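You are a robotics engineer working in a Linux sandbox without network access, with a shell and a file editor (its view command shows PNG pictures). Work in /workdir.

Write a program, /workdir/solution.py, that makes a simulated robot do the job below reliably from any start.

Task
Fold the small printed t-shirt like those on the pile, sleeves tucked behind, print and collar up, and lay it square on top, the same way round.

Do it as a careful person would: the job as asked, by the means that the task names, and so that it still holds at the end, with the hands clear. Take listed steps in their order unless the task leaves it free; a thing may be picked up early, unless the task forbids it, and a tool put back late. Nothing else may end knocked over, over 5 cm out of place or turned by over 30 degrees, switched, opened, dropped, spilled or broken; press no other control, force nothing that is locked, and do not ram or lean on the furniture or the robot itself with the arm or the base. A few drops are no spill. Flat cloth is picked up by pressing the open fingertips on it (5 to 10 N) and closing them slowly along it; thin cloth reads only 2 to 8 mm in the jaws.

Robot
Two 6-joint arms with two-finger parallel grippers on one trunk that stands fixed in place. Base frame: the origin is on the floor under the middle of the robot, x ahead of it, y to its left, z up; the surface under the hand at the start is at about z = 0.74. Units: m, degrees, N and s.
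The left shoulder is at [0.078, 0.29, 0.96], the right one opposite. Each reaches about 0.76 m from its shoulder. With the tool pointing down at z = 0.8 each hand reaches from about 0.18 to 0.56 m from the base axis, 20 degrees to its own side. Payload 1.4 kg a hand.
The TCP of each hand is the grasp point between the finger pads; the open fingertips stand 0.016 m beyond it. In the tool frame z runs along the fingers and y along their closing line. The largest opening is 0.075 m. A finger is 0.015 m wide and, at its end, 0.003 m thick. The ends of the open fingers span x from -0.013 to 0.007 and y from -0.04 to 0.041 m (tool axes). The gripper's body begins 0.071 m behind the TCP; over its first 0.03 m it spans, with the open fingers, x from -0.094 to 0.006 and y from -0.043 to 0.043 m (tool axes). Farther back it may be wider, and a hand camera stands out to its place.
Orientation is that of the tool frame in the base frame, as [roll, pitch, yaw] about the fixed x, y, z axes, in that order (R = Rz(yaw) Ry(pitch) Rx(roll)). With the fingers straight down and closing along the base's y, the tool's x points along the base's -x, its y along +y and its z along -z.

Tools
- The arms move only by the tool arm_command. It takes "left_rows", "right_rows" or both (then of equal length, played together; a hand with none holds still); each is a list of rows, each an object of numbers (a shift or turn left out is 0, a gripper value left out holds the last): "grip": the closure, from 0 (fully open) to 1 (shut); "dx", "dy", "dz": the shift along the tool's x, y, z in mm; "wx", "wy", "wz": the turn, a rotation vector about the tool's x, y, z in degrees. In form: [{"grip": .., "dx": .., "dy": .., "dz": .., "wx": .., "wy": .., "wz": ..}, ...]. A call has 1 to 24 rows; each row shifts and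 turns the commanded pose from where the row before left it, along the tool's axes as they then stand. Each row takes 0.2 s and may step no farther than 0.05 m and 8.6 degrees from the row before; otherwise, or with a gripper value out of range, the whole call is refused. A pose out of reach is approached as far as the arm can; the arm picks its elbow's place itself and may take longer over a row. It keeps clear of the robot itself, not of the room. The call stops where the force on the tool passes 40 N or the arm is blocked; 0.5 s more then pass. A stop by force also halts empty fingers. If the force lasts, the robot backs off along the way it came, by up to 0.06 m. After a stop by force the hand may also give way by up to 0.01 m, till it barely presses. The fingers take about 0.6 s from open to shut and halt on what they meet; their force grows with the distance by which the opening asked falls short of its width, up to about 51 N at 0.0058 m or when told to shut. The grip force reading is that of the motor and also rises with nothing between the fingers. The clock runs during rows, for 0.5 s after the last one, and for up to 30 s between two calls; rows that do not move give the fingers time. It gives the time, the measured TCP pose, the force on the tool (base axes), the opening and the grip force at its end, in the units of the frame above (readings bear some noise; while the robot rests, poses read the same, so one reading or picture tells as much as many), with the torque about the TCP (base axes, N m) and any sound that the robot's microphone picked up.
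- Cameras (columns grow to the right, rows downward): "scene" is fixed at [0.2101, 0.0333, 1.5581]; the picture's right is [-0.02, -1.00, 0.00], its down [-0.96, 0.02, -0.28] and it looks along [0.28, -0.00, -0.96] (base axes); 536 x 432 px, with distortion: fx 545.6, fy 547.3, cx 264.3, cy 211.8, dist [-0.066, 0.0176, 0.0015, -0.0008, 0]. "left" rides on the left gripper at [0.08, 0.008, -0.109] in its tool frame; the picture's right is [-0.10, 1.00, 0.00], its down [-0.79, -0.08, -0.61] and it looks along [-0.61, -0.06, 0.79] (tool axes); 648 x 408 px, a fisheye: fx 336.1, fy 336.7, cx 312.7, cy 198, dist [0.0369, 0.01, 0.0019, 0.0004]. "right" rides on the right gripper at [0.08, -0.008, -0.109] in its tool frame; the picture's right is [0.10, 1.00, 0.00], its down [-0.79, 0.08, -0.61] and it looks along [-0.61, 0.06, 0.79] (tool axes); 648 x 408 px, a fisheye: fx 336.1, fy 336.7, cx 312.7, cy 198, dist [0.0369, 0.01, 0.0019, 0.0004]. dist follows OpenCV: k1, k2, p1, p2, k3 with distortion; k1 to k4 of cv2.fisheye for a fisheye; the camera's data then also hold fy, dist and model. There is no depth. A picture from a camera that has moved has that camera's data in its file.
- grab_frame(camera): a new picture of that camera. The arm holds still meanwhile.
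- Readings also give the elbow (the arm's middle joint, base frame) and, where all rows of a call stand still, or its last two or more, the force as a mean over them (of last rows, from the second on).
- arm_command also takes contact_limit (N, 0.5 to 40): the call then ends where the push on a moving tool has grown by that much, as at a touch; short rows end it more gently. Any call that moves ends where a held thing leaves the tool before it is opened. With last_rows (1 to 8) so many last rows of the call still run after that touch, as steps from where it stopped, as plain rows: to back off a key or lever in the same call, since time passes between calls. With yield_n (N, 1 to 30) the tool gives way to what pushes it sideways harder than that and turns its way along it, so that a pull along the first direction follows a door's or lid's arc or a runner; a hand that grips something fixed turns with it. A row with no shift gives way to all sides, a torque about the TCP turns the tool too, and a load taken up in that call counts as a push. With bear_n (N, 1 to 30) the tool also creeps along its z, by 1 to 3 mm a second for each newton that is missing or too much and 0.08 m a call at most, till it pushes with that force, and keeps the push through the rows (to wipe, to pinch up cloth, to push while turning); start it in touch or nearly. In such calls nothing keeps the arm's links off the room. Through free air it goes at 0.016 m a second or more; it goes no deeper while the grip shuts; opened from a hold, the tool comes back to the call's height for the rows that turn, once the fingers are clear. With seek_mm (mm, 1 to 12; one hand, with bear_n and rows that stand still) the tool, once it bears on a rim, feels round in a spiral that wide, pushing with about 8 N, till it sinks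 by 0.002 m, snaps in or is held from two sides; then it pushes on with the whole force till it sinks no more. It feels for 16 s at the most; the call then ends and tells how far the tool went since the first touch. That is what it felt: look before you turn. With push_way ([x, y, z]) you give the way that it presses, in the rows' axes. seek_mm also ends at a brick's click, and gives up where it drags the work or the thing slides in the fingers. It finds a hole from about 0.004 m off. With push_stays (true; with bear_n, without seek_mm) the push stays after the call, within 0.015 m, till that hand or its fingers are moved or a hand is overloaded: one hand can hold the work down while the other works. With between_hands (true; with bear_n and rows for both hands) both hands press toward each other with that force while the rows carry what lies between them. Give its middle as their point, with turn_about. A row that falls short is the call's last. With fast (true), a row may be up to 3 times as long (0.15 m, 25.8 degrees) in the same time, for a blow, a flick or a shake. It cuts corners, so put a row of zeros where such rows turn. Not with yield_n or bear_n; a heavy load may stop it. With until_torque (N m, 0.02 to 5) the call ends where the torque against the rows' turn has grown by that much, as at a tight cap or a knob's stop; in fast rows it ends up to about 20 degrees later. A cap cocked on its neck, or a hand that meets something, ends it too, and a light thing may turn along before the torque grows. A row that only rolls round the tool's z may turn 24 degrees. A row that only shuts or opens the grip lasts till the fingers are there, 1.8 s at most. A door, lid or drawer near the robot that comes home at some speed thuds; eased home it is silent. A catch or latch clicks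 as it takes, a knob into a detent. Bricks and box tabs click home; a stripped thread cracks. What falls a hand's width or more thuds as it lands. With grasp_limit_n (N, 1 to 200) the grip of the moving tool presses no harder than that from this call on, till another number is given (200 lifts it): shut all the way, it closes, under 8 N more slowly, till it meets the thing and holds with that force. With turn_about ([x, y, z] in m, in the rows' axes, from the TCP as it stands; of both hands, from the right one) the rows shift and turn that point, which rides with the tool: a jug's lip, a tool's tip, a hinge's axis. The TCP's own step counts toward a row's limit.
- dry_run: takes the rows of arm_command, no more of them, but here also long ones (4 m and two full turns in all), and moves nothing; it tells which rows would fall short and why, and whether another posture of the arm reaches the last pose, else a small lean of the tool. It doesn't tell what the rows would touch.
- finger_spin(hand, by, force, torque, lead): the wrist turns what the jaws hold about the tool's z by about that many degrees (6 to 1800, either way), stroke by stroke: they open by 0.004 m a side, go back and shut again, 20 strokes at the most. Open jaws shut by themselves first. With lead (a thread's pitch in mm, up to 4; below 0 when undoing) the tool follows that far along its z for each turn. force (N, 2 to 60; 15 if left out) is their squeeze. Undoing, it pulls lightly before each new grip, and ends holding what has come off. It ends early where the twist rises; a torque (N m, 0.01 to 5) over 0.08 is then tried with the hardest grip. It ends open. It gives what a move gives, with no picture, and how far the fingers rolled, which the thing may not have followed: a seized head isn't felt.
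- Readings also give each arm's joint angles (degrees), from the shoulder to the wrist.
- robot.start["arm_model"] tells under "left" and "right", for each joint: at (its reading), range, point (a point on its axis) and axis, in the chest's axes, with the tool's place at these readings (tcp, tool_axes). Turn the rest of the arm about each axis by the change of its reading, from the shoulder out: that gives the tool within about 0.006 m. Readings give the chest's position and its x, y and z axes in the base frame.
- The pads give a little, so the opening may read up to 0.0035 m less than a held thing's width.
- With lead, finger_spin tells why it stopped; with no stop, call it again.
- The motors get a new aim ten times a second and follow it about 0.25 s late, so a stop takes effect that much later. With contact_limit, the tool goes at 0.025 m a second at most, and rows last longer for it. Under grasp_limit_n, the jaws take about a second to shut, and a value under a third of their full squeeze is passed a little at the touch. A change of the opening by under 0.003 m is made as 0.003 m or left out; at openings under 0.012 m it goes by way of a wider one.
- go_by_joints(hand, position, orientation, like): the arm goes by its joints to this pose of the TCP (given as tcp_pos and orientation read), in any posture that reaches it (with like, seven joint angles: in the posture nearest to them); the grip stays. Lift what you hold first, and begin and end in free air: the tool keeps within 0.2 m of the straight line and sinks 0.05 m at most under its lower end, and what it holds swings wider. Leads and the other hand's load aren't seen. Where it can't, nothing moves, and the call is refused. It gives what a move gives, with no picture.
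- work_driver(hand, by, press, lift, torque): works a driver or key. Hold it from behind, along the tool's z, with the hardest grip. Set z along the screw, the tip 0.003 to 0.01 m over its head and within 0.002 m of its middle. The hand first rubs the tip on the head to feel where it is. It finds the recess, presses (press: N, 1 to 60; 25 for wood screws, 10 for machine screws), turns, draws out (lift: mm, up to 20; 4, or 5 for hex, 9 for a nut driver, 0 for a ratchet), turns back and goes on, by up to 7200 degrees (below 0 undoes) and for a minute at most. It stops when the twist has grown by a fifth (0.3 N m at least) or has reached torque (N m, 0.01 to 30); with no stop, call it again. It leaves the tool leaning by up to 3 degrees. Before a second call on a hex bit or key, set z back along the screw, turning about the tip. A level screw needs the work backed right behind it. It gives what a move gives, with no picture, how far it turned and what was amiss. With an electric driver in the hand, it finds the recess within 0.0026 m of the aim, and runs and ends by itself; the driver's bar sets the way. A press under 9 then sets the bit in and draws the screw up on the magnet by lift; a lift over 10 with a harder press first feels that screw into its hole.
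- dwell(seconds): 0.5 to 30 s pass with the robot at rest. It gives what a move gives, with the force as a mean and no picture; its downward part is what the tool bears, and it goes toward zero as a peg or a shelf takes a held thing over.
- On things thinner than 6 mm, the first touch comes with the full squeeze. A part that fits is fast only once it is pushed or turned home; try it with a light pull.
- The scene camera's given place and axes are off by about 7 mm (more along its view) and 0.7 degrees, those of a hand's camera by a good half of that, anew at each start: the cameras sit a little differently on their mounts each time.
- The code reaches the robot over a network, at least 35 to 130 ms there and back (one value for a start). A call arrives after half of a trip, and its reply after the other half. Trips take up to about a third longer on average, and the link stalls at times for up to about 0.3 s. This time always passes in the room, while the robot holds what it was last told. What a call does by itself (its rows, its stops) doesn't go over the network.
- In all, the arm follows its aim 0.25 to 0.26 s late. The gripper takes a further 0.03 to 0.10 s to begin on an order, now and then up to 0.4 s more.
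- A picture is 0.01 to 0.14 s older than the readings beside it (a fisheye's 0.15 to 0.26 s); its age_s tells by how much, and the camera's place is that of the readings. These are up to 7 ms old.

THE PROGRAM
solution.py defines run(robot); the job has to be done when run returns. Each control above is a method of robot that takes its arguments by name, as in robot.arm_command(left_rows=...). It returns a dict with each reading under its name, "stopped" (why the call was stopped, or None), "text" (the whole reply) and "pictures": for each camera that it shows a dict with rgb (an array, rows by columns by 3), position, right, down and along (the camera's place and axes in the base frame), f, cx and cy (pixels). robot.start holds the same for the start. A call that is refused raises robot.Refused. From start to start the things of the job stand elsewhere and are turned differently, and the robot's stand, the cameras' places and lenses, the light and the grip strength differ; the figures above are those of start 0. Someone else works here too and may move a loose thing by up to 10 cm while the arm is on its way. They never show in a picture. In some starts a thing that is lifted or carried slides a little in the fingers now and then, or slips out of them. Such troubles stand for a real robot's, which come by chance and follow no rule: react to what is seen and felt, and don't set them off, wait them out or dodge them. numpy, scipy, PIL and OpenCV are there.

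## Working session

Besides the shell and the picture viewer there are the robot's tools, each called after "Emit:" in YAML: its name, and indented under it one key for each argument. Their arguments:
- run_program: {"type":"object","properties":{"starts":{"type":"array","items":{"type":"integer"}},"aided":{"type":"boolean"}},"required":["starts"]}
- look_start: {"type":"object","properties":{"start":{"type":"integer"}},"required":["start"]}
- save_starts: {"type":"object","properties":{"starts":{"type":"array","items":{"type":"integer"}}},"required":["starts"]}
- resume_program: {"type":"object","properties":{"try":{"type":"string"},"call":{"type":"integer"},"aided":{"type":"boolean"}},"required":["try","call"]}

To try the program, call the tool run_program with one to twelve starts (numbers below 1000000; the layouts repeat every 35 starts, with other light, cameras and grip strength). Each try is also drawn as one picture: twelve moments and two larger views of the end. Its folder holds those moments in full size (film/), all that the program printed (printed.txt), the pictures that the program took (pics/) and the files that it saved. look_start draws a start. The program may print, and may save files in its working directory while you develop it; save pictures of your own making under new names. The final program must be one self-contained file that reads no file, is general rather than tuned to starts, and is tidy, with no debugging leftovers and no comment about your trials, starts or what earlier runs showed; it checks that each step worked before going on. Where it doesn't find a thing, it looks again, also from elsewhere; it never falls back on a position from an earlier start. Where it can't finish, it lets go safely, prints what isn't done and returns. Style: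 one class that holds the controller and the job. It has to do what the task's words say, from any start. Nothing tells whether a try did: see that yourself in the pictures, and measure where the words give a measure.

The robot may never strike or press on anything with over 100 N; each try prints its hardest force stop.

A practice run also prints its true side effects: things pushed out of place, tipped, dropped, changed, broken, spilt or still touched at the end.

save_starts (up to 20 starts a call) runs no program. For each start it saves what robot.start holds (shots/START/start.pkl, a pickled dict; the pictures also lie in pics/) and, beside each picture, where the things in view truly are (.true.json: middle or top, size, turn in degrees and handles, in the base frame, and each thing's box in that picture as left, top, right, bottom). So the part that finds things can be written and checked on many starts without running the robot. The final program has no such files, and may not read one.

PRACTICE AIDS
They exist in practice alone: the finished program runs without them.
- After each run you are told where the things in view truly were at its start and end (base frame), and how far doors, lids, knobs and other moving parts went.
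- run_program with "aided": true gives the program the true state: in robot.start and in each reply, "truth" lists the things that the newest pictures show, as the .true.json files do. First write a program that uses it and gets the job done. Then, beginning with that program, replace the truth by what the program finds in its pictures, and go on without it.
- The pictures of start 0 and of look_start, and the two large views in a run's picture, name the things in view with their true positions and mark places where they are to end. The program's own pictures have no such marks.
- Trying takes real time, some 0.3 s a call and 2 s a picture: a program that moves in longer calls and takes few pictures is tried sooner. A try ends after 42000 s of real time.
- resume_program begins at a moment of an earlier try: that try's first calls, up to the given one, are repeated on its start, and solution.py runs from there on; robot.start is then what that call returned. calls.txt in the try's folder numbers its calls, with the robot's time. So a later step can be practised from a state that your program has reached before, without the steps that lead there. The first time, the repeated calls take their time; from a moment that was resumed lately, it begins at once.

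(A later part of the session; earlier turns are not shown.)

```bash
cd /workdir; wc -l src/*.py solution.py; cat src/a_head.py src/b_arms.py
```

```text
   228 src/a_head.py
   185 src/b_arms.py
   142 src/c_eyes.py
   353 src/d_job.py
     4 src/z_run.py
   963 solution.py
  1875 total
"""Folds the small printed t-shirt and lays it on the pile of folded ones.

The shirt stays print up throughout. Both hands pinch it on a fold line, lift it and lay it down
again so that what hangs on the other side ends underneath: first one side, then the other, and
last the lower half, on the pile.

A frame is (x, y, heading in degrees) on the table. In it, u runs toward the collar and v to the left.
"""
import functools
import re

import cv2
import numpy as np
from scipy import ndimage
from scipy.spatial.transform import Rotation

SIDE, OTHER = {'left': 1, 'right': -1}, {'left': 'right', 'right': 'left'}
TABLE, TABLE_EDGE = 0.742, 0.19
UP = np.array([0.0, 0.0, 1.0])

# The arm: joints in use, margins to their ends, friction and play (rad), stiffness (N m / rad).
JOINTS = [0, 1, 3, 4, 5, 6]
MARGIN = np.radians([[5, 5], [8, 8], [21, 6], [9, 9], [6, 6], [6, 6]])
FRICTION = np.radians([0.3, 1.0, 1.0, 1.9, 1.0, 1.3])
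PLAY = np.radians([0, 0, 0, 0.35, 0.35, 0.35])
STIFFNESS = np.array([80, 80, 80, 12, 12, 12.0])
EASY_ELBOW = np.radians(38)

# The hand: its largest opening and, in tool axes, its fingertips, camera, line of sight and body's corners.
OPEN = 0.075
TIP = np.array([-0.003, 0, 0.016])
LENS, SIGHT = np.array([0.08, 0, -0.109]), np.array([-0.47, 0, 0.883])
BODY = np.array([(x, side * y, z) for side in (1, -1) for x, y, z in
                 [(0.1, 0.02, -0.12), (0, 0.06, -0.055), (-0.095, 0.058, -0.06), (0, 0.04, -0.14)]])

# The left half of the flat shirt, from the middle of its hem, and of a folded one, from its centre.
FLAT_HALF = [(0, 0), (0, 0.1665), (0.26, 0.168), (0.249, 0.2045), (0.337, 0.2595), (0.346, 0.2523),
             (0.385, 0.193), (0.406, 0.153), (0.436, 0.0745), (0.441, 0.064), (0.45, 0.054),
             (0.442, 0.041), (0.4345, 0.015), (0.4345, 0)]
FOLDED_HALF = [(-0.113, 0), (-0.11, 0.075), (-0.1, 0.084), (0.08, 0.091), (0.087, 0.087), (0.099, 0.063),
               (0.109, 0.052), (0.1, 0.036), (0.096, 0.012), (0.096, 0)]
HALF_WIDTH, PRINT_U, NECK_U = 0.1665, 0.33, 0.4345
FOLDED_LENGTH, FOLDED_WIDTH, FOLDED_THICKNESS = 0.229, 0.189, 0.021

# How far from the middle the first and the second side are folded under, and how high they are lifted for it.
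FOLD_LINES, LIFTS = (0.078, 0.087), (0.19, 0.155)
# Where on these lines the hem and the shoulder are pinched (u), and where the hem is best worked on (x).
HEM_U, SHOULDER_U, HEM_X = 0.022, 0.4, 0.235
# The length from the last fold to the neck, how far from the middle that fold is pinched,
# and the least opening of jaws that hold the tucked side as well.
UPPER_LENGTH, FOLD_PINCH, ALL_LAYERS = 0.222, 0.049, 0.004
# The tilts of the hand next to the pile and of the other one at that pinch, and their roll inward after it.
FOLD_TILTS, FOLD_ROLL = (22, 40), 30
# How far from its base an arm can press on the table, and how far it can carry.
PINCH_REACH, CARRY_REACH = 0.645, 0.745

# The points (x, y) of a view from above, and the brightness that the table is given in it.
CELL = 0.002
GRID = np.dstack(np.meshgrid(np.arange(0.1, 0.9, CELL), np.arange(-0.75, 0.75, CELL), indexing='ij'))
GREY = 150

# The estimated errors, as parts of one vector. A hand's are those of its joints (6), of the arm's
# place (3) and of its camera's mount (6). THING is the frame and height of what is looked at.
SCENE, THING, JITTER = slice(0, 6), slice(6, 10), slice(10, 16)
ERRORS = {'left': slice(16, 31), 'right': slice(31, 46)}


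class Trouble(Exception):
    """A step didn't work."""


def spin(vector):
    return cv2.Rodrigues(np.asarray(vector, float))[0]


def unspin(matrix):
    return cv2.Rodrigues(matrix)[0].ravel()


def way(heading):
    return np.array([np.cos(np.radians(heading)), np.sin(np.radians(heading))])


def heading_of(vector):
    return np.degrees(np.arctan2(vector[1], vector[0]))


def place(frame, u, v=0.0):
    """Base x and y of the frame's points (u, v)."""
    return frame[:2] + np.multiply.outer(u, way(frame[2])) + np.multiply.outer(v, way(frame[2] + 90))


def local(frame, points):
    """The (u, v) of points in the frame."""
    return (points[..., :2] - frame[:2]) @ np.array([way(frame[2]), way(frame[2] + 90)]).T


def shifted(frame, u, v=0.0, turn=0.0):
    return np.r_[place(frame, u, v), frame[2] + turn]


def leaned(axes, heading, degrees):
    """Tool axes with the fingertips swung from straight down toward that heading."""
    return spin(np.r_[way(heading - 90), 0] * np.radians(degrees)) @ axes


def tool(yaw, tilt=0.0):
    """Tool axes for jaws that close across the heading yaw, with the fingers tilted along it."""
    return leaned(spin(UP * np.radians(yaw)) @ np.diag([-1.0, 1, -1]), yaw, tilt)


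def whole(half):
    """The closed outline of which the left half is given."""
    return np.vstack([half, np.multiply(half[-2::-1], [1, -1])])


def edge_points(half, spacing=0.006):
    """Points along an outline and their outward normals."""
    corners, points, normals = whole(half), [], []
    for start, end in zip(corners[:-1], corners[1:]):
        along = end - start
        count = int(np.linalg.norm(along) / spacing)
        points += [start + (k + 0.5) / count * along for k in range(count)]
        normals += [np.array([-along[1], along[0]]) / np.linalg.norm(along)] * count
    return np.array(points), np.array(normals)


def project(picture, points):
    """Pixels of points in the base frame; far outside the picture where the lens doesn't see them."""
    x, y, z = ((points - picture['position']) @ picture[axis] for axis in ('right', 'down', 'along'))
    k = picture['dist']
    if picture['model'] == 'fisheye':
        radius = np.maximum(np.hypot(x, y), 1e-9)
        angle = np.arctan2(radius, z)
        gain = angle * np.polyval([k[3], k[2], k[1], k[0], 1], angle ** 2) / radius
        column, row, seen = x * gain, y * gain, angle < 1.35
    else:
        a, b = x / np.maximum(z, 1e-3), y / np.maximum(z, 1e-3)
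        square = a * a + b * b
        gain = np.polyval([k[4], k[1], k[0], 1], square)
        column = a * gain + 2 * k[2] * a * b + k[3] * (square + 2 * a * a)
        row = b * gain + k[2] * (square + 2 * b * b) + 2 * k[3] * a * b
        seen = square < 1
    pixels = np.stack([picture['f'] * column + picture['cx'], picture['fy'] * row + picture['cy']], -1)
    return np.where(seen[..., None], pixels, -1000.0)


def sample(picture, pixels):
    """The picture's colours at these pixels; NaN outside it and on a hand camera's own open fingers."""
    columns, rows = pixels[..., 0].astype('f4'), pixels[..., 1].astype('f4')
    colours = cv2.remap(picture['smooth'], columns, rows, cv2.INTER_LINEAR, borderValue=[np.nan] * 3)
    if picture['model'] == 'fisheye':
        aside, below = np.abs(columns - picture['cx']), rows - picture['cy']
        colours[(below > 85) | (aside > 58) & (below > np.maximum(1.15 * aside - 185, -55))] = np.nan
    return colours


def top_view(picture, height):
    """The picture's colours at the points of the grid, taken to lie at that height."""
    return sample(picture, project(picture, np.dstack([GRID, np.full(GRID.shape[:2], height)])))


def find_edges(picture, points, normals, reach):
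    """Looks across each point's edge, within reach pixels, for a step from dark to light.

    Gives which were found, the direction looked in, and the edge's place along that direction.
    """
    pixels = project(picture, points)
    along = project(picture, points + 0.002 * np.cross(UP, normals)) - pixels
    across = along[:, ::-1] * [-1, 1] / np.maximum(np.linalg.norm(along, axis=1, keepdims=True), 1e-9)
    offsets = np.arange(-reach - 3, reach + 4.0)
    light = sample(picture, pixels[:, None] + offsets[:, None] * across[:, None]).max(-1)
    steps = np.nan_to_num((light[:, 4:-2] - light[:, 2:-4]) * (light[:, 6:] + 8 > 1.45 * (light[:, :-6] + 8)))
    steps *= 1 - 0.5 * (offsets[3:-3] / reach) ** 2
    best = np.clip(steps.argmax(1), 1, 2 * reach - 1)
    before, peak, after = (steps[np.arange(len(best)), best + k] for k in (-1, 0, 1))
    found = (np.minimum(before, after) > 0) & (peak >= np.maximum(before, after))
    offset = best - reach + 0.5 * (before - after) / np.minimum(before - 2 * peak + after, -1e-6)
    return found & np.isfinite(light[:, reach + 3]), across, (pixels * across).sum(1) + offset


def find_prints(view):
    """The coloured prints on dark cloth that a view from above shows.

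    Gives for each its frame (the yellow end is the collar's) and the cloth's brightness.
    """
    def square(side):
        return np.ones((2 * int(side / CELL / 2) + 1,) * 2, 'u1')

    view = np.nan_to_num(view)
    light = view.max(-1)
    colour = light - view.min(-1)
    vivid = (colour > 0.5 * light) & (colour > 45)
    labels, _ = ndimage.label(cv2.morphologyEx(vivid.astype('u1'), cv2.MORPH_CLOSE, square(0.02)))
    areas, prints = np.bincount(labels.ravel()) * CELL ** 2, []
    for label in np.flatnonzero((areas > 0.002) & (areas < 0.016)):
        blob = labels == label
        inner, outer = (cv2.dilate(blob.astype('u1'), square(side)) for side in (0.02, 0.045))
        rim = (outer > inner) & (light > 0)
        if rim.any() and np.percentile(light[rim], 75) < 0.5 * np.percentile(light[blob], 75):
            warm, yellow = (np.average(GRID[blob], 0, np.maximum(view[blob, k] - view[blob, 2], 1e-3)) for k in (0, 1))
            prints.append((np.r_[warm, heading_of(yellow - warm)], np.median(light[rim])))
    return prints


def nearest_print(view, point):
    """The one of these prints that is nearest to the point, or None if none is near it."""
    prints = [(np.linalg.norm(mark[:2] - point[:2]), mark, level) for mark, level in find_prints(view)]
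    distance, mark, level = min(prints, key=lambda found: found[0], default=(np.inf, None, None))
    return (mark, level) if distance < 0.14 else None


def dark_cloth(view, core, allowed):
    """The allowed cells of an evened view that the dark cloth covers which lies in the core cells."""
    light = view.max(-1)
    seen = light[core & np.isfinite(light)]
    level = np.percentile(seen, 15) if len(seen) else GREY
    labels, _ = ndimage.label(ndimage.binary_opening((light < 0.65 * level + 0.3 * GREY) & allowed, iterations=2))
    if level > GREY / 2 or not labels[core].any():
        return np.zeros_like(core)
    return labels == np.bincount(labels[core & (labels > 0)]).argmax()


def beyond_edges(frame, points):
    """How far points lie outside a folded shirt with this frame."""
    return (np.abs(local(frame, points)) - [FOLDED_LENGTH / 2, FOLDED_WIDTH / 2]).max(-1)


class ShirtFolder:
    """The controller of the two arms, what their cameras measure, and the job."""

    def __init__(self, robot):
        self.robot, self.reading = robot, robot.start
        self.arms = {hand: self.arm_from(robot.start['arm_model'][hand]) for hand in SIDE}
        self.errors, self.doubt = np.zeros(46), np.zeros((46, 46))
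        self.doubt[SCENE, SCENE] = np.diag([0.007, 0.007, 0.012, 0.012, 0.012, 0.012]) ** 2
        for hand in SIDE:
            spread = np.diag(np.r_[np.radians([0.3, 0.2, 0.25, 2.8, 1.6, 2.2]), [0.004] * 3, [0.003] * 3, [0.005] * 3])
            # The fingertips are nearly where they read in the posture of the start.
            spread[6:9, 3:6] = -self.chain(hand, self.joints(hand))[2][:3, 3:] @ spread[3:6, 3:6]
            self.doubt[ERRORS[hand], ERRORS[hand]] = spread @ spread.T
        self.pile, self.top, self.home, self.spots = None, None, None, {}
        self.commanded, self.goal, self.posture, self.pressing = {}, {}, {}, {}
        self.slack = {hand: np.zeros(6) for hand in SIDE}
        self.start_from_reading(SIDE)

    # ---- The arms ----

    def arm_from(self, model):
        chest = np.array(self.reading['chest position'])
        limits = np.radians(np.array(model['range'])[JOINTS])
        axes = np.array(model['axis'])[JOINTS]
        tool_axes = spin(unspin(np.array(model['tool_axes']).T))
        return {'at': np.radians(np.array(model['at'])[JOINTS]), 'points': np.array(model['point'])[JOINTS] + chest,
                'axes': axes / np.linalg.norm(axes, axis=1, keepdims=True), 'tool': tool_axes,
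                'tip': model['tcp'] + chest + tool_axes @ TIP,
                'low': limits[:, 0] + MARGIN[:, 0], 'high': limits[:, 1] - MARGIN[:, 1]}

    def joints(self, hand):
        return np.radians(np.array(self.reading[hand + '_joint angles'])[JOINTS])

    def chain(self, hand, joints):
        """The fingertips' place, the tool's axes and their Jacobian, as the motors would read them."""
        arm = self.arms[hand]
        turn, shift, points, axes = np.eye(3), np.zeros(3), [], []
        for axis, point, angle in zip(arm['axes'], arm['points'], joints - arm['at']):
            points.append(turn @ point + shift)
            axes.append(turn @ axis)
            step = spin(axis * angle)
            turn, shift = turn @ step, shift + turn @ (point - step @ point)
        tip = turn @ arm['tip'] + shift
        return tip, turn @ arm['tool'], np.hstack([np.cross(axes, tip - points), axes]).T

    def true_chain(self, hand, joints, errors=None):
        """The same as they truly are, by the estimated errors."""
        errors = (self.errors if errors is None else errors)[ERRORS[hand]]
        tip, axes, jacobian = self.chain(hand, joints + errors[:6])
        return tip + errors[6:9], axes, jacobian

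    def distance(self, hand, point):
        """How far a point lies from the axis of that arm's base."""
        return np.linalg.norm(point[:2] - self.arms[hand]['points'][0, :2])

    def obstacles(self, point):
        """How deep a point lies in the table, the pile, the robot's stand and an arm's base, and the ways out."""
        yield TABLE + 0.026 - point[2], UP
        if self.pile is not None:
            yield min(self.top + 0.026 - point[2], 0.02 - beyond_edges(self.pile, point)), UP
        depths = np.array([0.185 - point[0], 0.46 - abs(point[1]), 0.882 - point[2]])
        face = depths.argmin()
        yield depths[face], np.eye(3)[face] * (np.sign(point[1]) if face == 1 else 1)
        out = np.array([point[0] - 0.055, point[1] - 0.3 * np.sign(point[1]), 0])
        if point[2] < 1.05:
            yield 0.085 - np.linalg.norm(out), out / np.linalg.norm(out)

    def solve(self, hand, tip, axes, joints):
        """Joint angles that put the fingertips there. The tool's axes give way to reach and obstacles."""
        low, high = self.arms[hand]['low'], self.arms[hand]['high']
        weights = np.array([1, 1, 1, 0.02, 0.02, 0.02])
        joints = np.clip(joints, low, high)
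        for _ in range(60):
            now, now_axes, jacobian = self.true_chain(hand, joints)
            misses = list(weights * np.r_[tip - now, unspin(axes @ now_axes.T)])
            slopes = list(jacobian * weights[:, None])
            if joints[2] < EASY_ELBOW:
                misses.append(0.02 * (EASY_ELBOW - joints[2]))
                slopes.append(0.02 * np.eye(6)[2])
            for lever in (BODY - TIP) @ now_axes.T:
                for depth, out in self.obstacles(now + lever):
                    if depth > 0:
                        misses.append(0.3 * depth)
                        slopes.append(0.3 * np.r_[out, np.cross(lever, out)] @ jacobian)
            misses, slopes = np.array(misses), np.array(slopes)
            free, step = np.ones(6, bool), np.zeros(6)
            while free.any():
                part = slopes[:, free]
                step[free] = np.linalg.solve(part.T @ part + 1e-4 * np.eye(free.sum()),
                                             part.T @ (misses - slopes[:, ~free] @ step[~free]))
                beyond = free & ((joints + step < low) | (joints + step > high))
                if not beyond.any():
                    break
                step[beyond] = (np.clip(joints + step, low, high) - joints)[beyond]
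                free &= ~beyond
            size = np.abs(step).max()
            joints = np.clip(joints + step * min(1, 0.25 / max(size, 1e-9)), low, high)
            if size < 4e-4:
                break
        return joints

    def nearest_axes(self, hand, tip, axes):
        """The tool axes nearest to these that the hand can have with its fingertips there."""
        return self.true_chain(hand, self.solve(hand, tip, axes, self.posture[hand]))[1]

    def start_from_reading(self, hands):
        """Takes the measured poses as the commanded ones, as the robot does after a stop."""
        for hand in hands:
            axes = Rotation.from_euler('xyz', self.reading[hand + '_orientation'], degrees=True).as_matrix()
            self.commanded[hand] = (np.array(self.reading[hand + '_tcp_pos']), axes)
            self.posture[hand], self.pressing[hand] = self.joints(hand), 0.0
            self.goal[hand] = self.true_chain(hand, self.posture[hand])[:2]

    def aim(self, hand, tip, axes, press):
        """The TCP pose to command so that the soft joints come to rest there, pressing down so hard."""
        joints = self.solve(hand, tip, axes, self.posture[hand])
        lever = self.true_chain(hand, joints)[2][2]
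        give = -lever / STIFFNESS * min(press, 0.042 / (lever ** 2 / STIFFNESS).sum())
        moved = joints - self.posture[hand] + (give if press > self.pressing[hand] else 0)
        self.slack[hand] = np.clip(self.slack[hand] + moved / np.radians(0.8), -1, 1)
        self.posture[hand], self.pressing[hand] = joints, press
        tip, axes, _ = self.chain(hand, joints + (FRICTION + PLAY) * self.slack[hand] + give)
        return tip - axes @ TIP, axes

    def rows_to(self, hands, point):
        """The rows that take these hands from their goals to a point of a path, each with the poses it leads to."""
        start = {hand: self.goal[hand] + (self.pressing[hand],) for hand in hands}
        self.goal.update({hand: (np.array(point[hand][0], float), point[hand][1]) for hand in hands if hand in point})
        shift = {hand: self.goal[hand][0] - start[hand][0] for hand in hands}
        turn = {hand: unspin(start[hand][1].T @ self.goal[hand][1]) for hand in hands}
        count = int(np.ceil(max([point.get('rows', 1)]
                                + [np.linalg.norm(shift[hand]) / point.get('step', 0.045) for hand in hands]
                                + [np.linalg.norm(turn[hand]) / np.radians(7) for hand in hands]) - 1e-6))
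        grip = {'grip': 1 - point['opening'] / OPEN} if 'opening' in point else {}
        for share in np.arange(1, count + 1) / count:
            steps = {}
            for hand, (tip, axes, press) in start.items():
                tcp, tcp_axes = self.aim(hand, tip + share * shift[hand], axes @ spin(share * turn[hand]),
                                         press + share * (point.get('press', 0) - press))
                steps[hand] = (tcp - self.commanded[hand][0], unspin(self.commanded[hand][1].T @ tcp_axes))
            parts = 1 + int(max(max(np.linalg.norm(move) / 0.0495, np.linalg.norm(twist) / np.radians(8.5))
                                for move, twist in steps.values()))
            for _ in range(parts):
                row = {}
                for hand, (move, twist) in steps.items():
                    tcp, axes = self.commanded[hand]
                    self.commanded[hand] = (tcp + move / parts, axes @ spin(twist / parts))
                    values = np.r_[1000 * move @ axes, np.degrees(twist)] / parts
                    row[hand] = dict(zip(('dx', 'dy', 'dz', 'wx', 'wy', 'wz'), values.tolist()), **grip)
                yield row, dict(self.commanded)

    def send(self, rows, **options):
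        """Plays rows of one or both hands."""
        self.reading = self.robot.arm_command(**{hand + '_rows': [row[hand] for row in rows] for hand in rows[0]},
                                              **options)
        if self.reading['stopped']:
            self.start_from_reading(SIDE)
            raise Trouble(self.reading['stopped'])

    def move(self, *path):
        """Follows a path of points {hand: (fingertips' place, tool axes)}.

        A point may also give the step (m) or least number of rows to it, the jaws' opening and a press (N).
        Where a row falls short, the path goes on to its next point if the hands have come near this one.
        """
        hands = [hand for hand in SIDE if any(hand in point for point in path)]
        before = dict(self.commanded)
        rows = [(index, *entry) for index, point in enumerate(path) for entry in self.rows_to(hands, point)]
        for first in range(0, len(rows), 24):
            self.send([row for _, row, _ in rows[first:first + 24]])
            short = re.findall(r'(left|right) hand out of reach.*?row (\d+).*?short by ([\d.]+) m', self.reading['text'])
            if short:
                last = first + int(short[0][1]) - 1
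                index, _, poses = rows[last]
                self.start_from_reading(hands)
                self.commanded = poses
                for hand, _, shortfall in short:
                    back = (rows[last - 1][2] if last else before)[hand][0] - poses[hand][0]
                    poses[hand] = (poses[hand][0] + back * float(shortfall) / max(np.linalg.norm(back), 1e-3), poses[hand][1])
                    if hand in path[index] and np.linalg.norm(self.goal[hand][0] - path[index][hand][0]) > 0.06:
                        raise Trouble(f'the {hand} hand fell short')
                return self.move(*path[index + 1:])

    def set_jaws(self, hands, opening, **options):
        self.send([{hand: {'grip': 1 - opening / OPEN} for hand in hands}], **options)
```

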